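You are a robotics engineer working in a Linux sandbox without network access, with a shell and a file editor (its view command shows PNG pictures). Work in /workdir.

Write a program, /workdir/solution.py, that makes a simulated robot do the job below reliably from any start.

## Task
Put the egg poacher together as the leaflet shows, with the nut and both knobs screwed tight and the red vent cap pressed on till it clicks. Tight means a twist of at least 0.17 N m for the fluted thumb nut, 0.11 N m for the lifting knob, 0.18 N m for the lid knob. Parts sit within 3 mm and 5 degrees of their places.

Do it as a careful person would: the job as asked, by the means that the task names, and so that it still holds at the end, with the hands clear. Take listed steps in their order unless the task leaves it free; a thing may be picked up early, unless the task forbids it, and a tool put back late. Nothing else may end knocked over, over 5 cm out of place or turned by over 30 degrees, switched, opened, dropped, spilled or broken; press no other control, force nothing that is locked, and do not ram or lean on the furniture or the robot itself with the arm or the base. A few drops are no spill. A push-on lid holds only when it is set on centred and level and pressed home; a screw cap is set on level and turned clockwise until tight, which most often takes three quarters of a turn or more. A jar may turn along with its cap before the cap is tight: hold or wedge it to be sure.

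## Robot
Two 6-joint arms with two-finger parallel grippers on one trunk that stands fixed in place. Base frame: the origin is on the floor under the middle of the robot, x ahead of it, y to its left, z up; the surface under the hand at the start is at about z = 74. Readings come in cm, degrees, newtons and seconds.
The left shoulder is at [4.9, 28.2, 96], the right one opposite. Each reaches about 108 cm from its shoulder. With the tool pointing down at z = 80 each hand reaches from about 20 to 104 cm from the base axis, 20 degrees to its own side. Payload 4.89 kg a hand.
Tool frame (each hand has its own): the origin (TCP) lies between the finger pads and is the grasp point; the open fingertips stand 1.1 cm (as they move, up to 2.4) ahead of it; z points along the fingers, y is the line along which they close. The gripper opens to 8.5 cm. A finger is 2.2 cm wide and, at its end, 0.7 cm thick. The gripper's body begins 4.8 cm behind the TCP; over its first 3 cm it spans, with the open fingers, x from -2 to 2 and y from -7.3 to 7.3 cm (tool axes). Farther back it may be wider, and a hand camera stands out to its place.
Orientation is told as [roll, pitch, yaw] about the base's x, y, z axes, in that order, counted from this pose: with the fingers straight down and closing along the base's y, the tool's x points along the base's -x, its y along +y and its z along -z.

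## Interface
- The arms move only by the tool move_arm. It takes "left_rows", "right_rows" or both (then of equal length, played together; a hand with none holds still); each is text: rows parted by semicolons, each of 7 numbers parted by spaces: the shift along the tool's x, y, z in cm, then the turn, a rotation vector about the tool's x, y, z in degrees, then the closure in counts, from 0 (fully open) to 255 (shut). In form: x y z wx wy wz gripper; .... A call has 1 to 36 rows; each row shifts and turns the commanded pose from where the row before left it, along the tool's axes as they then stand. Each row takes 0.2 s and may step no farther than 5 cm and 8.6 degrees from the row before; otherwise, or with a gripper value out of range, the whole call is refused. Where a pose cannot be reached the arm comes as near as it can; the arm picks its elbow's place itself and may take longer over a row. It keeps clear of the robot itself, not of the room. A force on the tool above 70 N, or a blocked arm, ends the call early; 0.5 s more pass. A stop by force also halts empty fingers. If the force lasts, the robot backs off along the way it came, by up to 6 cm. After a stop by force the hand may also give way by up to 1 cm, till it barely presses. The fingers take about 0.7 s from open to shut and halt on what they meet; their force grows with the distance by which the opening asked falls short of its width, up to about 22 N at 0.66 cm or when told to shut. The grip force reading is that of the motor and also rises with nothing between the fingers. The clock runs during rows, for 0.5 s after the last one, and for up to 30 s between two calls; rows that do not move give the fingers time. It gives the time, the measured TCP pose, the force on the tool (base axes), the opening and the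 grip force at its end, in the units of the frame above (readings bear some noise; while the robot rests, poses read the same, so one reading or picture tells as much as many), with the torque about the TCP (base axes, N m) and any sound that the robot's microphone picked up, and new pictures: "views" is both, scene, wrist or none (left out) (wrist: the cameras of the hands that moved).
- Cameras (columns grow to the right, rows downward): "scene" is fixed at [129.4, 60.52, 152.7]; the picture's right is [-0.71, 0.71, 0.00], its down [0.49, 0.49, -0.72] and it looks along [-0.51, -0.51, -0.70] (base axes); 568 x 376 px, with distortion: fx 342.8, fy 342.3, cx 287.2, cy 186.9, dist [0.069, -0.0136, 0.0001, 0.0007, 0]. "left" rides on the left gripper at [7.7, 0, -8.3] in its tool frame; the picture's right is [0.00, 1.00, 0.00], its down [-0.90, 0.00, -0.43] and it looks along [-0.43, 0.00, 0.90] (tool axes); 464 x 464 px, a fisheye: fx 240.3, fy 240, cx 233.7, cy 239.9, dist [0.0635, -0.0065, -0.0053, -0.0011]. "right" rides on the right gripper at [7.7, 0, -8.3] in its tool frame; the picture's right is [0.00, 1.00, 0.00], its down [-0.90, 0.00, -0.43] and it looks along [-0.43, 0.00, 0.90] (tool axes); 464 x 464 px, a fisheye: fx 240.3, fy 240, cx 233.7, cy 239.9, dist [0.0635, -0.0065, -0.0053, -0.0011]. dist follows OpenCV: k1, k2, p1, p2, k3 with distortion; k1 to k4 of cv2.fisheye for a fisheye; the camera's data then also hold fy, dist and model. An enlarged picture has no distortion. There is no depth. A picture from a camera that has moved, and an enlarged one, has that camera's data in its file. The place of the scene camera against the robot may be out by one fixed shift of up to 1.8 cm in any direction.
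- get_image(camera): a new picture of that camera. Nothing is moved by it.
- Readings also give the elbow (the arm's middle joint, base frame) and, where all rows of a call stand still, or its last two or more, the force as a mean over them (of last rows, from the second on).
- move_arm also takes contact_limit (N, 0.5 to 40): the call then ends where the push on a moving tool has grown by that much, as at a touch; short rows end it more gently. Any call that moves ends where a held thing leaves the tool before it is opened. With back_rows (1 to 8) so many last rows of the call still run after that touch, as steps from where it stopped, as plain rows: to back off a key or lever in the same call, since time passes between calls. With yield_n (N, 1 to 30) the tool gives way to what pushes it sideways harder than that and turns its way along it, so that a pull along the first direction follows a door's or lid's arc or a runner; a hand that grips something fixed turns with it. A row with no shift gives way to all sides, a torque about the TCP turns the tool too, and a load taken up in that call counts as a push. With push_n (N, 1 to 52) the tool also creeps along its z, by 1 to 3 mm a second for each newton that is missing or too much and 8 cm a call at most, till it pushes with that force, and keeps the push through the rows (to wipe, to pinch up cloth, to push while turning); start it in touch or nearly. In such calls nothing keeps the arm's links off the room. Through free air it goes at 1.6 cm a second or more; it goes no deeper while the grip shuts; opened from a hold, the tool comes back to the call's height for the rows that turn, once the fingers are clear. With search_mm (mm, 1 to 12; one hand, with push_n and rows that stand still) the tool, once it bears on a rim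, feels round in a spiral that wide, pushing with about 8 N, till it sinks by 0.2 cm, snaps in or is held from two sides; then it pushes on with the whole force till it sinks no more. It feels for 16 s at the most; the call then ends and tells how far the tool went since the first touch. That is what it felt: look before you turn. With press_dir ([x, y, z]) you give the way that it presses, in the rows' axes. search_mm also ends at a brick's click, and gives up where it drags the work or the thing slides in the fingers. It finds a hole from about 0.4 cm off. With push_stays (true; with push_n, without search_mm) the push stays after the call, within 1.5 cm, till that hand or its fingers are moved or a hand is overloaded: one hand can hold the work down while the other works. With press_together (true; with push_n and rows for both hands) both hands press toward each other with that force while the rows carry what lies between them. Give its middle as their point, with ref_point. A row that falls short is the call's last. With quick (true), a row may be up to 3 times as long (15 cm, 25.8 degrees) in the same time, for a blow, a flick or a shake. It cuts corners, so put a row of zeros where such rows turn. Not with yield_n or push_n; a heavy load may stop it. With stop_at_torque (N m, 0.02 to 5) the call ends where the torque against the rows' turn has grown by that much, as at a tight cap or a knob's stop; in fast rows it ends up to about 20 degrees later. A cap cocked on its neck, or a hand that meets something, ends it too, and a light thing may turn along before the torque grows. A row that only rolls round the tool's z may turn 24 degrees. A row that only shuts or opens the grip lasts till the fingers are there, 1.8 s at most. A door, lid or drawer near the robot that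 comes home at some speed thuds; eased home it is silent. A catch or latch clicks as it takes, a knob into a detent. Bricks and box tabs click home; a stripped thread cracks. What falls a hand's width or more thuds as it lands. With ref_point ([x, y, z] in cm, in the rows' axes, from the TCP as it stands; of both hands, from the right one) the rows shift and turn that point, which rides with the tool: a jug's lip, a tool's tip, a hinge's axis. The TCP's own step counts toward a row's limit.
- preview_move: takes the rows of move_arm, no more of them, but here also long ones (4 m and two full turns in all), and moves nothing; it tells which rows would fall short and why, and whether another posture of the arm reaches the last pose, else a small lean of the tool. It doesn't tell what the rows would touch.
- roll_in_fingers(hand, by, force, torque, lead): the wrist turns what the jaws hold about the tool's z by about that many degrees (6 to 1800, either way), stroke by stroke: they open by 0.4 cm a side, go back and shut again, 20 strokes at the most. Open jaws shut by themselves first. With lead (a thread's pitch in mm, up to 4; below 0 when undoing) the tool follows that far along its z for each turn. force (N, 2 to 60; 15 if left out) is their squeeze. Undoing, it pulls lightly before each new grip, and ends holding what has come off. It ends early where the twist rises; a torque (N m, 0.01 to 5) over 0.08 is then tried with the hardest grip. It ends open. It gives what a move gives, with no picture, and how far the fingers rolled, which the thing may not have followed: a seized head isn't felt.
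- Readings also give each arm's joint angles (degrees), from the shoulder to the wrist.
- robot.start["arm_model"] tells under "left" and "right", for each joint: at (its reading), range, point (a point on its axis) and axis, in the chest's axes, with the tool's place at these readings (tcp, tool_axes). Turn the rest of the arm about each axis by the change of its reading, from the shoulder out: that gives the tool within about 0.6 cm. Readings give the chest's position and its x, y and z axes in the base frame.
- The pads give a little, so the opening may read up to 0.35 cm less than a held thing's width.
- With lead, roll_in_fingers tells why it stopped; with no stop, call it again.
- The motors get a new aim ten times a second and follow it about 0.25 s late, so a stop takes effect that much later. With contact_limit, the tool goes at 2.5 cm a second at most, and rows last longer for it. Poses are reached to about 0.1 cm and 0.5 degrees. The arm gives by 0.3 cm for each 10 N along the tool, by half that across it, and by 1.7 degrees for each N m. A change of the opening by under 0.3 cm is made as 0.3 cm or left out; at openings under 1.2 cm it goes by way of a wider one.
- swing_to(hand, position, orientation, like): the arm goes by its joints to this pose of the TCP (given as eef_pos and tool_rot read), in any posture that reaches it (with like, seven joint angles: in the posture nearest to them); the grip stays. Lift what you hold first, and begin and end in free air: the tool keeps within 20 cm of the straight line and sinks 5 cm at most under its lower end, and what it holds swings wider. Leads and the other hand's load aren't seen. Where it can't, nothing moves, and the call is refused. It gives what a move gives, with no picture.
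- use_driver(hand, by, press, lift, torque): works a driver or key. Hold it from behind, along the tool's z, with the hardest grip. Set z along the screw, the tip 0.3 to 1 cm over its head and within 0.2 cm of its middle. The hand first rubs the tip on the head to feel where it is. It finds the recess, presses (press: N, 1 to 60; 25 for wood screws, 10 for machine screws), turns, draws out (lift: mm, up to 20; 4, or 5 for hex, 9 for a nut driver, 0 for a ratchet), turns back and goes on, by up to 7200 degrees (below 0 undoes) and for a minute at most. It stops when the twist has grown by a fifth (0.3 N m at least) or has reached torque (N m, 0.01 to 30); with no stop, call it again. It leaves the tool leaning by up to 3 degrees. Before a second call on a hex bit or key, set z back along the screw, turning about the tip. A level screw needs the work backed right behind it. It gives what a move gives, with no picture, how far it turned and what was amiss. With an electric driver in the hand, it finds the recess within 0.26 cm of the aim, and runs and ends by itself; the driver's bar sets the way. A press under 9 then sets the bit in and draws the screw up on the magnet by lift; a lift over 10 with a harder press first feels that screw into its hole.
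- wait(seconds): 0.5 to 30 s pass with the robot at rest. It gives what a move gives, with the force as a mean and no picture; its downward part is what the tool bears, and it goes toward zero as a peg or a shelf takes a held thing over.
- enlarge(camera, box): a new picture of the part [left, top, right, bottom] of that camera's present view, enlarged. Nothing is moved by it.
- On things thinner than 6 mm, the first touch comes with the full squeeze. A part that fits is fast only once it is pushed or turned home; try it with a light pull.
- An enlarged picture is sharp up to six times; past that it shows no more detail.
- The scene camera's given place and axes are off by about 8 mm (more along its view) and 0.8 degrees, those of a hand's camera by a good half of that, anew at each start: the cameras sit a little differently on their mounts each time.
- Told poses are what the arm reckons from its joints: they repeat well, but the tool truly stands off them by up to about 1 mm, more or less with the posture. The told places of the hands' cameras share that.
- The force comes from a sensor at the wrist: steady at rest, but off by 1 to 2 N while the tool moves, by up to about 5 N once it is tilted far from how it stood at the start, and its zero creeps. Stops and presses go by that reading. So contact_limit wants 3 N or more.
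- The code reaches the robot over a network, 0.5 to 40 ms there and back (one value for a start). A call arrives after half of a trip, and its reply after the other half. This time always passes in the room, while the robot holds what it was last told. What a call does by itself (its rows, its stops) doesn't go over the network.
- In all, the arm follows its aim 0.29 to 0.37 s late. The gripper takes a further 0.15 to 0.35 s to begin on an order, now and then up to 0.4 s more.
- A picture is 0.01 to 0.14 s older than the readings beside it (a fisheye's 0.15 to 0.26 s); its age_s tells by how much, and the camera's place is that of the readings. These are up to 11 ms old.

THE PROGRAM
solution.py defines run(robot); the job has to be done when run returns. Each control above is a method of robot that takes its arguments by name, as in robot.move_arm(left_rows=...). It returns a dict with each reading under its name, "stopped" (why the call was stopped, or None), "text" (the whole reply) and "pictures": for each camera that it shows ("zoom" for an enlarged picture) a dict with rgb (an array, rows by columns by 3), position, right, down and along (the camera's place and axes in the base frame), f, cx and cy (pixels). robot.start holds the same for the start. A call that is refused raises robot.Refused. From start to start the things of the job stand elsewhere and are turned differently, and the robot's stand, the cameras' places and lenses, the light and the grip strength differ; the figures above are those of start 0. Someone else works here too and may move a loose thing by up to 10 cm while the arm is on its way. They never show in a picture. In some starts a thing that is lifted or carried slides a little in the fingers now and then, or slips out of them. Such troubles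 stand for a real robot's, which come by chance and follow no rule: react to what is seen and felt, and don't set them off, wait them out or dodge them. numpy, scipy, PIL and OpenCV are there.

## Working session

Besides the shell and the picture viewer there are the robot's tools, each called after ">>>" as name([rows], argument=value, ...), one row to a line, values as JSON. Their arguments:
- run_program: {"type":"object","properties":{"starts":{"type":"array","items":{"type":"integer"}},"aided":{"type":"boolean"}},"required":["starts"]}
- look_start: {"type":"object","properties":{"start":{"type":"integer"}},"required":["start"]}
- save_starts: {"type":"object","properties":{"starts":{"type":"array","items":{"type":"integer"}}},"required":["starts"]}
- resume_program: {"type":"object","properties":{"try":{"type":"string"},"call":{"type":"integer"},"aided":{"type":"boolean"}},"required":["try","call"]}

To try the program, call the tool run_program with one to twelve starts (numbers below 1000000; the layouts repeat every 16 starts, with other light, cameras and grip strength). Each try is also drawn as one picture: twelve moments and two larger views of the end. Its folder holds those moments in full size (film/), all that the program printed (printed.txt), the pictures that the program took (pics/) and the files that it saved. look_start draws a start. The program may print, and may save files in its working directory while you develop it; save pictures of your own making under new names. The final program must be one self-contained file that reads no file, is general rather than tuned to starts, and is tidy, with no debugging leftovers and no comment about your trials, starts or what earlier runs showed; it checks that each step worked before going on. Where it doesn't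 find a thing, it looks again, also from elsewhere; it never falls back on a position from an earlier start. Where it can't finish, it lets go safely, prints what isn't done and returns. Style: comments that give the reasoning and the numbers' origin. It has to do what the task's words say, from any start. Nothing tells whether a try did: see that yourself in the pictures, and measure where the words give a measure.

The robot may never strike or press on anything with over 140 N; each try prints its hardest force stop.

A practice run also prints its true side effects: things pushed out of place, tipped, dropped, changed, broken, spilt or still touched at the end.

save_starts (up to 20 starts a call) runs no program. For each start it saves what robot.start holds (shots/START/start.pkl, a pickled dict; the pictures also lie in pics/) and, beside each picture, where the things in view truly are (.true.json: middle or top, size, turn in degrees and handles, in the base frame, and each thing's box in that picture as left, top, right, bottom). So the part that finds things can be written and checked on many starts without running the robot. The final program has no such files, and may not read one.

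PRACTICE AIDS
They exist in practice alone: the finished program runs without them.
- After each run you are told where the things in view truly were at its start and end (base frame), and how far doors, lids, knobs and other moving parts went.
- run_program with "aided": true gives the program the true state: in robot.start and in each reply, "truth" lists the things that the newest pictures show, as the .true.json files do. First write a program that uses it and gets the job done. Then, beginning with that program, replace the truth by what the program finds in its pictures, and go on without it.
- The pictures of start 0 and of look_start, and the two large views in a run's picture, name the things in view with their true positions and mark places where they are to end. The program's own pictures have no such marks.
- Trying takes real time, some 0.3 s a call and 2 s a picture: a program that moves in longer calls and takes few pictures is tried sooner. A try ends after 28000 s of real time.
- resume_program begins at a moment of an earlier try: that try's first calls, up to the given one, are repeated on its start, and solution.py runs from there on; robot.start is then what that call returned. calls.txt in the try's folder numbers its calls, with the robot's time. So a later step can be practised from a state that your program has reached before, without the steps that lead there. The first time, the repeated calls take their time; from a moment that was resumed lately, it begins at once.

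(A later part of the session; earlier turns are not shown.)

```bash
cd /workdir && cat src/40_arm.py src/45_hand.py src/50_plan.py
```

```text
# ----------------------------------------------------------------------------
# An arm's reach and bulk
# ----------------------------------------------------------------------------

CAMERA_PLACE = np.array([7.7, 0, -8.3])          # in the tool's frame, as stated
UP = np.array([0.0, 0.0, 1.0])
PAD_BALLS = 24


@lru_cache(maxsize=64)
def hand_balls(opening):
    """Balls (x, y, z, radius) that fill the gripper; the pads come first."""
    tip, y = tip_ahead(opening), opening / 2
    pads = [(x, s * (y + 0.35), tip - z, 0.36) for s in (1, -1) for x in (-0.78, -0.26, 0.26, 0.78) for z in (0.34, 0.9, 1.5)]
    finger = [(x, y + 0.75, tip - z, 0.65) for x in (-0.45, 0.45) for z in (1.6, 2.4, 3.2)]
    finger += [(x, y + 1.5, tip - 4.8, 1.4) for x in (-0.6, 0.6)] + [(0, y / 2 + 3.4, -4.9, 1.9), (0, 4.6, -7.2, 2.2)]
    body = [(0, 0, -8.7, 3.9), (0, 0, -12, 4.3), (8.2, 0, -9.5, 2.3), (5.5, 0, -11, 1.5)]
    return np.array(pads + [(x, s * y, z, r) for s in (1, -1) for x, y, z, r in finger] + body)


@lru_cache(maxsize=64)
def hand_solids(opening):
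    """What the gripper hides of its own camera's view."""
    tip, y = tip_ahead(opening), opening / 2
    pad = block(-1.1, 1.1, y, y + 0.7, tip - 3.75, tip)
    back = np.vstack([block(-0.9, 0.9, y + 0.6, y + 1.4, tip - 1.0, tip - 0.8), block(-1.3, 1.3, y, y + 1.7, tip - 4.8, tip - 3.8)])
    link = np.vstack([block(-1.9, 1.9, y + 0.1, y + 3.1, tip - 4.0, tip - 3.9), block(-2, 2, 0.6, 6.8, -8, -7)])
    return [Solid(s * [1, side, 1]) for s in (pad, back, link) for side in (1, -1)] + [Solid(block(-3.4, 3.4, -4, 4, -12, -4.8))]


class Arm:
    """The elbow-up posture of an arm, solved in closed form. A posture is six
    angles (radians): heading, upper arm from upright, elbow, wrist pitch from
    level, wrist swing, and the tool's roll from the arm's heading."""

    def __init__(self, model, chest):
        points, axes = np.array(model["point"]), np.array(model["axis"])
        self.shoulder = apply(chest, points[0])
        side = (points - points[0]) @ axes[1]
        flat = points - np.outer(side, axes[1])
        self.inward = np.sign(side[1])
        self.offset = side[5]
        self.upper, self.fore = np.linalg.norm(flat[3] - flat[1]), np.linalg.norm(flat[4] - flat[3])
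        self.wrist = abs((points[6] - points[5]) @ axes[5])
        self.length = abs((np.array(model["tcp"]) - points[5]) @ axes[6])

    def solve(self, poses):
        """Postures for these poses, and which of them are within reach."""
        tool_x, tool_z = poses[..., :3, 0], poses[..., :3, 2]
        w = poses[..., :3, 3] - self.length * tool_z - self.shoulder
        out = np.maximum(np.hypot(w[..., 0], w[..., 1]), 20)
        heading = np.arctan2(w[..., 1], w[..., 0]) - np.arcsin(self.offset / out)
        ahead, left = self.plane(heading)
        pitch = np.arctan2(-(tool_z * ahead).sum(-1), -tool_z[..., 2])
        swing = np.arcsin(np.clip((tool_z * left).sum(-1), -1, 1))
        link = np.cos(pitch)[..., None] * ahead - np.sin(pitch)[..., None] * UP
        roll = np.arctan2(-(tool_x * np.cross(link, tool_z)).sum(-1), -(tool_x * link).sum(-1))
        r, z = ((w - self.wrist * link) * ahead).sum(-1), (w - self.wrist * link)[..., 2]
        elbow = np.arccos(np.clip((r * r + z * z - self.upper ** 2 - self.fore ** 2) / (2 * self.upper * self.fore), -1, 1))
        lift = np.arctan2(r, z) - np.arctan2(self.fore * np.sin(elbow), self.upper + self.fore * np.cos(elbow))
        # Well inside the joints' ranges: elbow 2 to 164, roll up to 175 degrees.
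        ok = (elbow > math.radians(11)) & (elbow < math.radians(155)) & (abs(roll) < math.radians(166))
        return np.stack([heading, lift, elbow, pitch, swing, roll], -1), ok

    @staticmethod
    def plane(heading):
        c, s = np.cos(heading), np.sin(heading)
        return np.stack([c, s, 0 * c], -1), np.stack([-s, c, 0 * c], -1)

    def links(self, q):
        heading, lift, elbow, pitch, swing, roll = (q[..., k, None] for k in range(6))
        ahead, left = self.plane(heading[..., 0])
        bend = self.shoulder + self.upper * (np.sin(lift) * ahead + np.cos(lift) * UP)
        wrist = bend + self.fore * (np.sin(lift + elbow) * ahead + np.cos(lift + elbow) * UP)
        link = np.cos(pitch) * ahead - np.sin(pitch) * UP
        tool_z = np.sin(swing) * left - np.cos(swing) * np.cross(link, left)
        tool_x = -np.cos(roll) * link - np.sin(roll) * np.cross(link, tool_z)
        return left, bend, wrist, wrist + self.offset * left + self.wrist * link, tool_x, tool_z

    def poses(self, q):
        *_, head, tool_x, tool_z = self.links(q)
        T = np.zeros(q.shape[:-1] + (4, 4))
        T[..., :3, :] = np.stack([tool_x, np.cross(tool_z, tool_x), tool_z, head + self.length * tool_z], -1)
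        T[..., 3, 3] = 1
        return T

    def balls(self, q):
        """Balls that fill the arm's links: the sizes of the joints' housings
        as the scene camera shows them, with 0.5 cm to spare."""
        left, bend, wrist, head, _, tool_z = self.links(q)
        side = self.inward * left
        runs = [(self.shoulder + 10 * side, bend + 10 * side, 6.5, 8), (self.shoulder + 15.5 * side, bend + 15.5 * side, 6.5, 12),
                (bend, bend + 5 * side, 6.3, 2), (bend + side, wrist + side, 5.0, 10), (wrist - 1.5 * side, wrist + 13.4 * side, 4.5, 5),
                (wrist + 13.4 * side, head, 4.6, 4), (head - 2 * tool_z, head + 9 * tool_z, 4.6, 4)]
        points = [a + (b - a) * t for a, b, _, n in runs for t in np.linspace(0, 1, n)]
        return np.stack(points, -2), np.repeat([r[2] for r in runs], [r[3] for r in runs])


# ----------------------------------------------------------------------------
# Driving one hand
# ----------------------------------------------------------------------------

ROWS_A_CALL = 36
SHUT = 255
TOUCH = 4.0              # N; the force reading is off by up to 2 N in motion
SHARPEST_BOX = 78        # px; an enlarged picture is sharp up to six times
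LEAST_FIELD = 8.0        # cm; a closer view shows more detail than the shapes have
GIVE = np.array([0.015, 0.015, 0.03])    # cm per N across and along an upright tool, as stated


class Trouble(Exception):
    """A step did not work; it may be tried again."""


def straight(start, goal, step, step_angle=6.0):
    """Evenly spaced poses on the straight line from start (left out) to goal."""
    six = six_of(inv(start) @ goal)
    count = math.ceil(max(np.linalg.norm(six[:3]) / step, np.linalg.norm(six[3:]) / step_angle, 1))
    return [start @ nudge(six * k / count) for k in range(1, count + 1)]


def paced(poses, pace):
    """Picks one pose a row from a finely drawn way: at most pace cm and twice
    as many degrees apart, and slow at ends and bends, where the arm's lag
    would cut the corner."""
    fine = np.array(poses[:1].tolist() + [p for a, b in zip(poses, poses[1:]) for p in straight(a, b, 0.25, 0.5)])
    steps = np.array([six_of(inv(a) @ b) for a, b in zip(fine, fine[1:])])
    length = np.maximum(np.linalg.norm(steps[:, :3], axis=1), np.linalg.norm(steps[:, 3:], axis=1) / 2) + 1e-9
    at = np.r_[0, np.cumsum(length)]
    heading = np.diff(fine[:, :3, 3], axis=0) / length[:, None]
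    bends = np.r_[0, at[1:-1][np.linalg.norm(np.diff(heading, axis=0), axis=1) > 0.4], at[-1]]
    picked, k = [], 0
    while k < len(fine) - 1:
        stride = min(pace, 0.7 + 0.45 * abs(bends - at[k]).min())
        k = max(k + 1, np.searchsorted(at, at[k] + stride, "right") - 1)
        picked.append(fine[k])
    return picked


class Hand:
    """An arm with its gripper and camera, and their latest readings."""

    def __init__(self, robot, name):
        self.robot, self.name = robot, name
        chest = shift(*robot.start["chest position"])
        chest[:3, :3] = np.transpose(robot.start["chest axes"])
        self.arm = Arm(robot.start["arm_model"][name], chest)
        self.read(robot.start)
        self.aim = self.pose         # the commanded pose, from which rows count
        self.first_view = View(robot.start["pictures"][name])
        self.camera = inv(self.pose) @ self.first_view.told
        self.mount = np.eye(4)       # the camera's error, once it is measured
        self.closure = 0
        self.part = self.grip = None
        self.hold = None             # the tool's pose in the held part's frame, as last seen
        self.bias = None             # what a free fit of the held part gets wrong
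        self.tare = None             # the free force reading, while the hand works in touch
        self.heard = ""

    def read(self, reply):
        def get(key):
            return np.array(reply[f"{self.name}_{key}"], float)

        self.pose = shift(*get("eef_pos"))
        self.pose[:3, :3] = Rotation.from_euler("xyz", get("tool_rot"), degrees=True).as_matrix() @ TOOL_DOWN[:3, :3]
        self.opening = float(get("opening"))
        self.force, self.torque = get("contact_force"), get("wrist_torque")

    def call(self, control, **arguments):
        reply = getattr(self.robot, control)(**arguments)
        self.read(reply)
        self.heard += reply["text"]
        bent = np.zeros(3) if self.tare is None else GIVE * (self.force - self.tare)
        # The arm lands within about 0.05 cm and 0.3 degrees of its aim, by chance;
        # chasing that would double it. A larger difference is no chance.
        off = six_of(inv(self.aim) @ shift(*-bent) @ self.pose)
        lost = bool(reply["stopped"]) or control != "move_arm"
        shares = [1.0 if lost or np.linalg.norm(v) > most else 0.25 for v, most in ((off[:3], 0.11), (off[3:], 0.5))]
        self.aim = self.aim @ nudge(off * np.repeat(shares, 3))
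        return reply

    @property
    def posture(self):
        return self.arm.solve(self.pose)[0]

    @property
    def push(self):
        """How hard the hand presses down."""
        return self.force[2] - self.tare[2]

    @property
    def held_pose(self):
        return self.pose @ inv(self.hold)

    def play(self, poses, still=0, closures=None, **options):
        """One row for each pose, then some that stand still. Gives the last reply."""
        poses = list(poses) or [self.aim]
        poses += poses[-1:] * still
        closures = closures or [self.closure] * len(poses)
        for first in range(0, len(poses), ROWS_A_CALL):
            rows = []
            for pose, closure in zip(poses[first:first + ROWS_A_CALL], closures[first:]):
                rows.append(" ".join(f"{v:.4f}" for v in six_of(inv(self.aim) @ pose)) + f" {closure}")
                self.aim = pose
            reply = self.call("move_arm", **{f"{self.name}_rows": ";".join(rows)}, **options)
            if reply["stopped"]:
                break
        return reply

    def line(self, goal, step=1.0, **options):
        return self.play(straight(self.aim, goal, step, min(6.0, 4 * step)), **options)

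    def settle(self, goal, step=0.6):
        """Goes straight to a pose near by, as exactly as the arm can."""
        for _ in range(3):
            if self.line(goal, step, still=1)["stopped"]:
                raise Trouble("the hand met something")
            far, angle = gap(self.pose, goal)
            if far < 0.11 and angle < 0.5:
                return

    def set_closure(self, opening):
        self.closure = int(np.clip(round(SHUT * (1 - opening / FULL_OPENING)), 0, SHUT))

    def move_fingers(self, opening):
        """They begin up to 0.75 s late and need 0.7 s for their whole way."""
        self.set_closure(opening)
        return self.play([self.aim], still=4)

    def blinds(self):
        return [(solid, self.pose) for solid in hand_solids(round(self.opening, 1))]

    def picture(self):
        return View(self.robot.get_image(camera=self.name)["pictures"][self.name], self.mount, self.blinds())

    def close_up(self, points, margin=0.5):
        """An enlarged picture of these points, with margin cm around them."""
        view = copy.copy(self.first_view)
        view.pose = self.pose @ self.camera @ self.mount
        size = view.rgb.shape[0]
        uv = np.clip(view.pixels(points), 0, size)
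        low, high = uv.min(0), uv.max(0)
        pixel = view.pixel_size(points.mean(0))
        side = int(np.clip(max(*(high - low + 2 * margin / pixel), LEAST_FIELD / pixel), SHARPEST_BOX, 0.8 * size))
        left, top = (int(v) for v in np.clip((low + high - side) / 2, 0, size - side))
        reply = self.robot.enlarge(camera=self.name, box=[left, top, left + side, top + side])
        return View(reply["pictures"]["zoom"], self.mount, self.blinds())


# ----------------------------------------------------------------------------
# Planning: which hand takes a part with which grip, and by which way it goes
# ----------------------------------------------------------------------------

LEAST_ROOM = 0.12        # a grip may come this near to other things
WAY_ROOM = 1.5           # and an arm on its way this near
CRUISE = 7.5             # the hand crosses the table above any part that may have been moved there
BACK_OFF = 5.0           # the hand looks, and comes in, from this far behind a grip

# goal is where the part is to go; rise is how far above it the hand comes in.
Move = namedtuple("Move", "cost hand grip goal")
Goal = namedtuple("Goal", "poses rise spins")


def raised(poses, height):
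    return shift(z=height) @ poses


def place_balls(poses, balls):
    return np.einsum("mij,kj->mki", poses[:, :3, :3], balls[:, :3]) + poses[:, None, :3, 3]


class Planner:
    """Knows the table's height, the parts and the hands."""

    def __init__(self, hands, table):
        self.hands, self.table = hands, table
        self.parts = []
        self.bare = None             # a polygon that is known to be table top
        self.random = np.random.default_rng(0)

    def room(self, points, radii, skip=()):
        """For each row of balls, the least room to the parts."""
        least = np.full(len(points), 9.0)
        radii = np.broadcast_to(radii, points.shape[:2])
        for part in self.parts:
            if part not in skip:
                far = np.linalg.norm(points - part.middle, axis=2) - radii
                rows, cols = np.nonzero(far < 1.5 * part.kind.shape.radius + 3)
                np.minimum.at(least, rows, part.distance(points[rows, cols]) - radii[rows, cols])
        return least

    def arm_room(self, hand, q, opening, skip=(), load=None):
        """The least room of arm, gripper and load (balls in the tool's frame)."""
        poses, gripper = hand.arm.poses(q), hand_balls(round(opening, 1))
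        links, radii = hand.arm.balls(q)
        balls = gripper if load is None else np.vstack([gripper, load])
        points, radii = np.concatenate([links, place_balls(poses, balls)], 1), np.r_[radii, balls[:, 3]]
        least = self.room(points, radii, skip)
        # Grips bring the pads close to the table on purpose; the rest keeps off it.
        height = points[..., 2] - radii - self.table
        height[:, links.shape[1]:links.shape[1] + PAD_BALLS + 20] += 1.0
        return np.minimum(least, height.min(1))

    def pose_costs(self, hand, poses, opening, skip=(), load=None):
        """Low where the hand has room and reach to spare; infinite where it can't be."""
        q, ok = hand.arm.solve(poses)
        costs = np.full(len(poses), np.inf)
        if ok.any():
            room = self.arm_room(hand, q[ok], opening, skip, load)
            elbow, roll = np.degrees(q[ok, 2]), abs(np.degrees(q[ok, 5]))
            strain = np.maximum(25 - elbow, 0) / 15 + np.maximum(roll - 140, 0) / 25 + roll / 400
            costs[ok] = np.where(room < LEAST_ROOM, np.inf, 2 * np.maximum(1.2 - room, 0) ** 2 + strain)
        return costs

    def column_costs(self, hand, part, grips, tools, backs):
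        """The cost of gripping or releasing at tools, coming from backs."""
        costs = np.zeros(len(grips))
        for opening in {g.opening for g in grips}:
            rows = np.array([g.opening == opening for g in grips])
            for share in (0.0, 1.0, 0.5):
                rows &= np.isfinite(costs)
                poses = tools[rows] + share * (backs[rows] - tools[rows])
                costs[rows] = np.maximum(costs[rows], self.pose_costs(hand, poses, opening, [part]))
        return costs

    def table_costs(self, hand, part, poses, grips):
        """The cost of each grip on the part as it stands on the table at poses."""
        holds = np.array([g.hold for g in grips])
        poses = np.broadcast_to(poses, holds.shape)
        tools = poses @ holds
        backs = tools @ shift(z=-BACK_OFF)
        costs = self.column_costs(hand, part, grips, tools, backs)
        rows = np.isfinite(costs)
        # The camera and the gripper's body must clear the part itself,
        bulk = hand_balls(FULL_OPENING)[-4:]
        own = distance_to(part.kind.body, np.eye(4), place_balls(holds[rows], bulk)) - bulk[:, 3]
        costs[rows] += np.where(own.min(1, initial=9) < 0.3, np.inf, 0)
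        # and the part, as it is lifted, the things around it.
        for share in (0.3, 0.65, 1.0):
            rows = np.isfinite(costs)
            lifted = poses[rows] + share * (backs[rows] - tools[rows])
            room = self.room(place_balls(lifted, part.kind.balls), part.kind.balls[:, 3], [part])
            costs[rows] += np.where(room < 0, np.inf, 0.3 * np.maximum(0.8 - room, 0))
        return costs + [g.lean / 25 for g in grips]

    def goal_costs(self, hand, part, grip, goal):
        """The cost of putting the part into each of the goal's poses."""
        tools = goal.poses @ grip.hold
        costs = self.column_costs(hand, part, [grip] * len(tools), tools, raised(tools, goal.rise))
        if goal.spins:       # the wrist will turn clockwise from here, by strokes
            for angle in (40, 80, 120):
                rows = np.isfinite(costs)
                costs[rows] += 0.2 * self.pose_costs(hand, tools[rows] @ turn(z=angle), grip.opening, [part])
        return costs

    def direct(self, part, pose, goal, hands=None):
        """The best way to take the part from pose straight to its place, or None."""
        best = Move(np.inf, None, None, None)
        grips = [g for g in part.kind.grips if g.fits]
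        for hand in hands or self.hands:
            costs = self.table_costs(hand, part, pose, grips)
            for k in np.argsort(costs):
                if costs[k] >= best.cost:
                    break
                after = self.goal_costs(hand, part, grips[k], goal)
                if costs[k] + after.min() < best.cost:
                    best = Move(costs[k] + after.min(), hand, grips[k], goal.poses[after.argmin()])
        return best if best.hand else None

    def free_spots(self, part, spacing=3.0):
        """Where the part's middle could be set down, whichever way it is turned."""
        corners = self.bare.reshape(-1, 2)
        axes = [np.arange(a, b, spacing) for a, b in zip(corners.min(0), corners.max(0))]
        radius = part.kind.shape.radius
        spots = np.array([(x, y) for x in axes[0] for y in axes[1]
                          if cv2.pointPolygonTest(self.bare, (x, y), True) > radius]).reshape(-1, 2)
        heights = self.table + np.array([0.5, 3, 5.5])
        points = np.array([[(x, y, z) for z in heights] for x, y in spots]).reshape(-1, 3, 3)
        return spots[self.room(points, radius, [part]) > 1.5]

    def set_downs(self, part, pose, spots):
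        """For each spot in turn, the best way to move the part there from pose."""
        takes = []
        for hand in self.hands:
            costs = self.table_costs(hand, part, pose, part.kind.grips)
            takes += [(costs[k], hand, part.kind.grips[k]) for k in np.argsort(costs)[:4] if np.isfinite(costs[k])]
        middle = part.kind.shape.middle * [1, 1, 0]
        for x, y in spots:
            poses = np.array([level(x, y, self.table, yaw_of(pose) + a) @ shift(*-middle) for a in range(0, 360, 30)])
            moves = []
            for cost, hand, grip in takes:
                after = self.table_costs(hand, part, poses, [grip] * len(poses))
                moves += [Move(cost + after[k] + min(k, 12 - k) / 20, hand, grip, poses[k]) for k in np.nonzero(np.isfinite(after))[0]]
            yield sorted(moves, key=lambda move: move.cost)

    def fitters(self, part, goal):
        """The hands that could put the part in its place at all."""
        grips = sorted((g for g in part.kind.grips if g.fits), key=lambda g: g.lean)
        costs = [min(self.goal_costs(hand, part, g, goal).min() + g.lean / 25 for g in grips) for hand in self.hands]
        return [hand for hand, cost in zip(self.hands, costs) if np.isfinite(cost)]

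    def detour(self, part, pose, goal, depth=2):
        """The first move of a way that sets the part down and takes it anew:
        from far off it is fetched with leaning fingers, or passed between hands."""
        hands = self.fitters(part, goal)
        if not hands:
            return None
        here = apply(pose, part.kind.shape.middle)[:2]
        spots = self.free_spots(part)
        # Upright fingers reach 90 cm from a shoulder; 80 leaves the elbow high.
        stretch = np.min([np.linalg.norm(spots - hand.arm.shoulder[:2], axis=1) for hand in hands], 0)
        carry = np.linalg.norm(spots - here, axis=1)
        fetch = np.max([np.linalg.norm(spots - hand.arm.shoulder[:2], axis=1) for hand in self.hands], 0)
        order = np.argsort(carry + 4 * np.maximum(stretch - 80, 0) + (len(hands) == 1) * np.maximum(fetch - 85, 0))
        spots = spots[order][carry[order] > 4][:60]
        found, halfway = [], []
        for moves in self.set_downs(part, pose, spots):
            halfway += moves[:1]
            for move in moves[:3]:
                then = self.direct(part, move.goal, goal, hands)
                if then:
                    found.append(move._replace(cost=move.cost + then.cost))
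                    break
            if len(found) >= 5:
                break
        if not found and depth > 1:
            for move in sorted(halfway, key=lambda move: move.cost)[:6]:
                then = self.detour(part, move.goal, goal, depth - 1)
                if then:
                    return move._replace(cost=move.cost + then.cost + 2)
        return min(found, key=lambda move: move.cost, default=None)

    def lifted_posture(self, hand, pose, height):
        """The posture that far above pose, drawn in toward the shoulder as need be."""
        inward = np.r_[hand.arm.shoulder[:2] - pose[:2, 3], 0]
        poses = np.array([shift(*(inward * k / np.linalg.norm(inward) + height * UP)) @ pose for k in range(0, 16)])
        q, _ = hand.arm.solve(poses)
        return q[np.argmax(q[:, 2] > math.radians(14))]

    def way(self, hand, start, goal, opening, skip=(), load=None):
        """Poses from start to goal. The arm goes by its joints, which keeps it
        within reach, and as low as the things on the table allow."""
        ends, _ = hand.arm.solve(np.array([start, goal]))
        others = [(other.arm.balls(other.posture), hand_balls(FULL_OPENING)[-4:], other.pose) for other in self.hands if other is not hand]

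        def room(q):
            least = self.arm_room(hand, q, opening, skip, load)
            (theirs, radii), bulk, pose = others[0]
            theirs, radii = np.vstack([theirs, apply(pose, bulk[:, :3]), pose[:3, 3]]), np.r_[radii, bulk[:, 3], 7]
            ours, our_radii = hand.arm.balls(q)
            ours = np.concatenate([ours, hand.arm.poses(q)[:, None, :3, 3]], 1)
            apart = np.linalg.norm(ours[:, :, None] - theirs, axis=3) - np.r_[our_radii, 10][:, None] - radii
            return np.minimum(least, apart.min((1, 2)))

        def through(vias):
            knots = np.array([ends[0], *vias, ends[1]])
            poses = hand.arm.poses(knots)
            steps = [math.ceil(max(gap(a, b)[0] / 1.2, np.degrees(abs(qb - qa)).max() / 4, 1))
                     for a, b, qa, qb in zip(poses, poses[1:], knots, knots[1:])]
            return np.vstack([knots[:1]] + [np.linspace(a, b, n + 1)[1:] for a, b, n in zip(knots, knots[1:], steps)])

        def candidates():
            yield []
            for up, down in sorted(itertools.product((0, 3, 7, 12, 18, 26, 34), repeat=2), key=sum)[1:]:
                yield [self.lifted_posture(hand, start, up), self.lifted_posture(hand, goal, down)]
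            for _ in range(250):
                vias = [self.lifted_posture(hand, shift(*self.random.normal(0, 7, 2)) @ pose, self.random.uniform(0, 30))
                        for pose in (start, goal)]
                for via in vias:
                    via[3:5] *= self.random.random()
                    via[5] = ends[0, 5] + (ends[1, 5] - ends[0, 5]) * self.random.random()
                yield vias

        def height(poses):
            balls = np.vstack([hand_balls(round(opening, 1))] + [load] * (load is not None))
            return (place_balls(poses, balls)[..., 2] - balls[:, 3]).min(1) - self.table

        at_ends, end_heights = room(ends) - 0.1, height(np.array([start, goal])) - 0.3
        for tried, vias in enumerate(candidates()):
            q = through(vias)
            poses = hand.arm.poses(q)
            # Near a low or cramped end, what is asked for grows from what that end has.
            from_ends = [np.linalg.norm(poses[:, :3, 3] - pose[:3, 3], axis=1) for pose in (start, goal)]
            cruise = np.minimum(CRUISE, np.min([h + 0.4 * d for h, d in zip(end_heights, from_ends)], 0))
            if tried < 100 and (height(poses) < cruise).any():
                continue
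            needed = np.minimum(WAY_ROOM, np.min([a + 0.15 * np.maximum(d - 2, 0) for a, d in zip(at_ends, from_ends)], 0))
            if (room(q[::4]) >= needed[::4]).all() and (room(q) >= needed).all():
                return poses
        return None
```

```bash
cd /workdir && cat src/60_work.py src/70_fit.py
```

```text
# ----------------------------------------------------------------------------
# Moving about, and finding out where things are
# ----------------------------------------------------------------------------

# TCP places (x, y to the hand's own side, height over the table) that together
# show all that the arms reach; the later ones are for a second look.
LOOKOUTS = [(60, 12, 36), (84, 12, 32), (84, 42, 32), (58, 45, 34)]
MORE_LOOKOUTS = [(45, 30, 38), (72, 28, 33), (72, 0, 34), (72, 58, 33), (90, 28, 31), (42, 55, 36)]
LEAST_SCORE = 0.55       # a part in plain view scores over 0.7 by its colours
LEAST_SHARE = 0.42       # and shows edges along over half its outline; a wrong one seldom 0.4

Finding = namedtuple("Finding", "merit part hand view")


class Surveyor(Planner):
    def the(self, kind):
        return next(part for part in self.parts if part.kind is kind)

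    def rest_pose(self, hand):
        """Out to its own side and high, where it hides nothing and leaves the other hand the table."""
        return tool_pose((48, math.copysign(58, hand.arm.shoulder[1]), self.table + 38), 0)

    def load_of(self, hand):
        if not hand.part:
            return None
        balls = hand.part.kind.balls.copy()
        balls[:, :3] = apply(inv(hand.hold), balls[:, :3])
        return balls

    def rest(self, hand):
        if gap(hand.pose, self.rest_pose(hand))[0] > 3:
            self.drive(hand, self.rest_pose(hand), hand.opening)

    def travel(self, hand, goal, opening=None):
        """Brings a hand to goal by a free way; the other one makes room first."""
        for other in self.hands:
            if other is not hand:
                self.rest(other)
        self.drive(hand, goal, hand.opening if opening is None else opening)

    def drive(self, hand, goal, opening):
        way = self.way(hand, hand.pose, goal, max(opening, hand.opening), [hand.part], self.load_of(hand))
        if way is None:
            raise Trouble("there is no free way")
        if not hand.part:
            hand.set_closure(opening)
        hand.tare = None
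        reply = hand.play(paced(way, 3.0 if hand.part else 4.0), still=2)
        if reply["stopped"]:
            raise Trouble(f"the {hand.name} arm was stopped: {reply['stopped']}")

    def viewpoint(self, hand, point, yaw, lean, distance):
        """The tool's pose that has point in the middle of the picture."""
        pose = tool_pose((0, 0, 0), yaw, lean)
        camera = pose @ hand.camera
        return shift(*(point - distance * camera[:3, 2] - camera[:3, 3])) @ pose

    def heading_to(self, hand, point):
        return math.degrees(math.atan2(*(point - hand.arm.shoulder)[1::-1]))

    def go_to_see(self, point, distance, hands=None, first_yaw=0):
        """Brings a camera about that far from point, looking nearly straight down; gives its hand."""
        options = []
        for hand in hands or self.hands:
            angles = list(itertools.product(first_yaw + np.array([0, 35, -35, 70, -70]), (0, -12, 12, 24)))
            poses = np.array([self.viewpoint(hand, point, self.heading_to(hand, point) + a, lean, distance) for a, lean in angles])
            costs = self.pose_costs(hand, poses, FULL_OPENING) + [abs(a - first_yaw) / 150 + abs(lean) / 30 for a, lean in angles]
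            options += [(cost + flat_gap(hand.pose, pose) / 100, hand, pose) for cost, pose in zip(costs, poses) if np.isfinite(cost)]
        if not options:
            raise Trouble("no camera can be brought there")
        _, hand, pose = min(options, key=lambda option: option[0])
        self.travel(hand, pose, FULL_OPENING)
        return hand

    def lookouts(self, places):
        """Visits these lookouts with each hand, as far as it can."""
        for hand in self.hands:
            for x, y, height in places:
                pose = tool_pose((x, math.copysign(y, hand.arm.shoulder[1]), self.table + height), 0)
                if np.isfinite(self.pose_costs(hand, pose[None], FULL_OPENING)[0]):
                    self.travel(hand, pose, FULL_OPENING)
                    yield hand

    def on_table(self, view, pose):
        """The pose moved along the line of sight till it stands on the table."""
        way = pose[:3, 3] - view.pose[:3, 3]
        return level(*(pose[:3, 3] + way * (self.table - pose[2, 3]) / way[2]), yaw_of(pose))

    def scan(self, hand, view, kinds, known):
        """Takes a close look at whatever resembles one of kinds and is not a known part."""
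        hues, findings = HueMap(view, self.table), []
        for kind in kinds:
            for score, _, pose in hues.sightings(kind, COUNTS[kind] + 1):
                part = Part(kind, pose)
                sure = known + [finding.part for finding in findings if finding.merit > 0.6]
                if score < LEAST_SCORE or any(other.covers(part.middle) for other in sure):
                    continue
                turns = range(0, 360, 45) if kind is PAN else [0]      # its bracket may lie anywhere around it
                close = hand.close_up(np.vstack([apply(pose @ turn(z=a), kind.shape.corners) for a in turns]), 1.5)
                pose, share = identify(kind, close, pose)
                if share > LEAST_SHARE:
                    findings.append(Finding(score * share, Part(kind, self.on_table(close, pose)), hand, close))
        return findings

    def survey(self):
        """Finds every part and the leaflet, and calibrates both hand cameras."""
        self.parts = [Part(UNSEEN, shift(z=self.table))]
        views, findings, chosen = [], [], []
        for places in (LOOKOUTS, MORE_LOOKOUTS):
            for hand in self.lookouts(places):
                views.append(hand.picture())
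                findings += self.scan(hand, views[-1], COUNTS, [f.part for f in findings if f.merit > 0.6])
            chosen = []
            for finding in sorted(findings, key=lambda f: -f.merit):
                part = finding.part
                if (sum(c.part.kind is part.kind for c in chosen) < COUNTS[part.kind]
                        and not any(c.part.covers(part.middle) or part.covers(c.part.middle) for c in chosen)):
                    chosen.append(finding)
            missing = [kind.name for kind, count in COUNTS.items() if sum(c.part.kind is kind for c in chosen) < count]
            if not missing:
                break
        else:
            raise Trouble("not found: " + ", ".join(missing))
        self.parts = [Part(LEAFLET, find_leaflet(views, self.table))] + [finding.part for finding in chosen]

        self.table = float(np.mean([self.calibrate(hand) for hand in self.hands[::-1]]))
        for view in views:
            hand = min(self.hands, key=lambda h: np.linalg.norm(view.told[:3, 3] - h.arm.shoulder))
            view.pose = view.told @ hand.mount
        self.the(LEAFLET).pose = find_leaflet(views, self.table)
        for _, part, hand, view in chosen:
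            view.pose = view.told @ hand.mount
            part.pose, _ = identify(part.kind, view, level(*part.pose[:2, 3], self.table, yaw_of(part.pose)))
            part.pose, _ = locate(part.kind, [view], self.on_table(view, part.pose), 0.5)
        corners = np.vstack([apply(part.pose, part.kind.shape.corners)[:, :2] for part in self.parts if part.kind is not LEAFLET])
        self.bare = cv2.convexHull(corners.astype(np.float32))

    def calibrate(self, hand):
        """Measures how the camera sits on its mount, by looking at one part
        from five sides. Gives the height of the part's foot: the table's."""
        orbit = [(-110, 0, 1.15), (-55, 20, 0.9), (0, -20, 1.1), (55, 15, 0.9), (110, 0, 1.15)]
        tours = []
        for part in self.parts:
            if part.kind in (PLATE, CUP, LID):
                heading, distance = self.heading_to(hand, part.middle), 20 + part.kind.shape.radius
                poses = np.array([self.viewpoint(hand, part.middle, heading + a, lean, distance * k) for a, lean, k in orbit])
                costs = self.pose_costs(hand, poses, FULL_OPENING)
                tours.append((np.minimum(costs, 3).sum() + 2 * (part.kind is LID), part, poses[np.isfinite(costs)]))
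        for _, part, poses in sorted(tours, key=lambda tour: tour[0]):
            views = []
            for pose in poses:
                self.travel(hand, pose, FULL_OPENING)
                views.append(hand.close_up(apply(part.pose, part.kind.shape.corners), 2.0))
            if len(views) >= 3:
                mount, pose, share = fit_mount(part.kind.shape, views, part.pose)
                if share > 0.7:
                    hand.mount = mount
                    return pose[2, 3]
        raise Trouble(f"the {hand.name} camera could not be calibrated")

    def views_of(self, hand, part, margin, focus=None):
        """Close-ups of a part and of a spot on it; the parts in front of it become blinds."""
        if hand.part:
            hand.part.pose = hand.held_pose
        corners = apply(part.pose, part.kind.shape.corners)
        views = [hand.close_up(corners, margin)] + ([] if focus is None else [hand.close_up(focus[None])])
        eye, probes = views[0].pose[:3, 3], corners[::len(corners) // 150 + 1]
        for other in self.parts:
            if other is not part:
                back = inv(other.pose)
                for solid in other.kind.shape.solids:
                    if solid.hides(apply(back, probes), apply(back, eye), 0.3).any():
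                        for view in views:
                            view.blinds.append((solid, other.pose))
        return views

    def measure(self, hand, part, span=1.2, sweep=0.0, focus=None):
        """Corrects the pose of a part that stands where it was, or near by. False if it is not there."""
        pose, share = locate(part.kind, self.views_of(hand, part, span, focus), part.pose, span, sweep)
        if share > LEAST_SHARE:
            part.move(pose)
        return share > LEAST_SHARE

    def find_again(self, part, around):
        """Looks for a part that was moved or has fallen: first near by, then everywhere."""
        def places():
            for distance, yaw in ((32, 0), (38, 70), (38, -70)):
                try:
                    yield self.go_to_see(np.r_[around[:2], self.table], distance, first_yaw=yaw)
                except Trouble:
                    continue
            yield from self.lookouts(LOOKOUTS)

        others = [other for other in self.parts if other is not part]
        for hand in places():
            findings = self.scan(hand, hand.picture(), [part.kind], [o for o in others if o.kind is part.kind or not o.loose])
            for _, found, _, view in sorted(findings, key=lambda f: -f.merit):
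                pose, share = locate(part.kind, [view], found.pose, 0.5)
                if share > LEAST_SHARE + 0.1:
                    part.move(pose)
                    return
        raise Trouble(f"the {part.kind.name} was not found again")


# ----------------------------------------------------------------------------
# Handling: taking a part, setting it down, bringing it into its place
# ----------------------------------------------------------------------------

# A held part can slide between the pads and swing about the line through them.
IN_HAND = np.array([0.5, 0.5, 0.5, 4, 4, 4])
UNSLIPPED = np.array([0.3, 0.3, 0.02, 1, 1, 3])


class Gone(Trouble):
    """A part is not where it should be."""

    def __init__(self, part, around):
        super().__init__(f"the {part.kind.name} is not where it was")
        self.part, self.around = part, around


class Handler(Surveyor):
    def take(self, part, hand, grip):
        """Grips a part, sees how it lies in the fingers, and lifts it clear."""
        kind = part.kind
        self.travel(hand, part.pose @ grip.hold @ shift(z=-BACK_OFF), grip.opening)
        planned = part.pose
        if not self.measure(hand, part, sweep=180 if kind in (CUP, LID, NUT, LIFTING_KNOB) else 10):
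            raise Gone(part, part.middle)
        if gap(planned, part.pose)[1] > 4 or gap(planned, part.pose)[0] > 0.5:
            if not np.isfinite(self.table_costs(hand, part, part.pose, [grip])[0]) or gap(planned, part.pose)[1] > 35:
                raise Trouble(f"the {kind.name} needs another grip")
        tool = part.pose @ grip.hold
        self.grasp(hand, part, grip, tool)
        self.origin = part.pose
        # The fingers have centred the part, and turned it if it has flats.
        views = self.views_of(hand, part, 0.7)
        pose, share = locate(kind, views, part.pose, 0.5, 25 * (kind is PLATE))
        if share > LEAST_SHARE - 0.1:
            part.pose = pose
        hand.part, hand.grip, hand.hold = part, grip, inv(part.pose) @ hand.pose
        hand.bias = inv(part.pose) @ fit(kind.shape, views, part.pose, IN_HAND)[0]
        hand.line(tool @ shift(z=-BACK_OFF), 0.8)
        self.check_hold(hand)

    def grasp(self, hand, part, grip, tool):
        """Comes in along the fingers and shuts them; backs out if they meet anything or nothing."""
        back = tool @ shift(z=-BACK_OFF)
        hand.settle(tool @ shift(z=1 - BACK_OFF))
        if not hand.line(tool, 0.5, contact_limit=TOUCH + 2)["stopped"]:
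            if gap(hand.pose, tool)[0] > 0.15:
                hand.settle(tool)
            hand.move_fingers(0)
            # The pads give, so the opening may read 0.35 cm short.
            if -0.45 < hand.opening - grip.width < 0.35:
                return
            hand.move_fingers(grip.opening)
        hand.line(back, 0.8)
        raise Gone(part, part.middle)

    def check_hold(self, hand):
        if hand.part and hand.opening < 0.6 * hand.grip.width:
            part, hand.part = hand.part, None
            part.pose = level(*hand.held_pose[:2, 3], self.table, yaw_of(part.pose))
            raise Gone(part, hand.pose[:3, 3])

    def see_hold(self, hand):
        """Sees whether the held part has slid. One picture tells its distance
        only by its size, so a free fit counts only if it differs clearly from
        the one that was made as the part was taken."""
        self.check_hold(hand)
        part, expected = hand.part, hand.held_pose
        views = self.views_of(hand, part, 1.0)
        free, share = locate(part.kind, views, expected @ hand.bias, 1.0, 0, IN_HAND)
        if share < LEAST_SHARE - 0.1:
            raise Trouble(f"the {part.kind.name} lies badly in the fingers")
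        pose = free @ inv(hand.bias)
        slid = six_of(inv(expected) @ pose)
        if abs(slid[2]) < 0.15 and math.hypot(*slid[3:5]) < 2:
            pose, _ = fit(part.kind.shape, views, expected @ shift(*slid[:2]), UNSLIPPED)
        hand.hold = inv(pose) @ hand.pose

    def lower(self, hand, goal, height, beyond=0.25):
        """Lowers the held part from height above goal till it touches; gives the height that is left."""
        hand.tare = None
        hand.settle(raised(goal @ hand.hold, height))
        self.check_hold(hand)
        hand.tare = hand.force
        hand.line(raised(hand.aim, -height - beyond), max(0.1, (height + beyond) / 35), contact_limit=TOUCH)
        self.check_hold(hand)
        return hand.held_pose[2, 3] - goal[2, 3]

    def let_go(self, hand, back):
        """Opens without pressing, and draws the hand away to the pose back."""
        hand.part.pose = hand.held_pose
        if hand.tare is not None and hand.push > 3:
            hand.line(raised(hand.aim, -GIVE[2] * (1 - hand.push)))
        hand.move_fingers(hand.grip.opening)
        hand.part = hand.tare = None
        hand.line(back, 0.8, still=1)

    def put_down(self, hand, pose):
        """Sets the held part on the table at pose."""
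        part = hand.part
        self.travel(hand, pose @ hand.hold @ shift(z=-BACK_OFF))
        try:
            self.see_hold(hand)
        except Gone:
            raise
        except Trouble:
            pass         # it is set down by touch, and looked for anew if need be
        if self.lower(hand, pose, 1.2, 0.4) > 1.0:
            hand.line(pose @ hand.hold @ shift(z=-BACK_OFF))
            raise Trouble("something lies on the spot")
        self.let_go(hand, hand.pose @ shift(z=-BACK_OFF))
        part.pose = level(*part.pose[:2, 3], self.table, yaw_of(part.pose))
        self.measure(hand, part, sweep=10)

    def shift_part(self, part, move):
        self.take(part, move.hand, move.grip)
        self.put_down(move.hand, move.goal)
```

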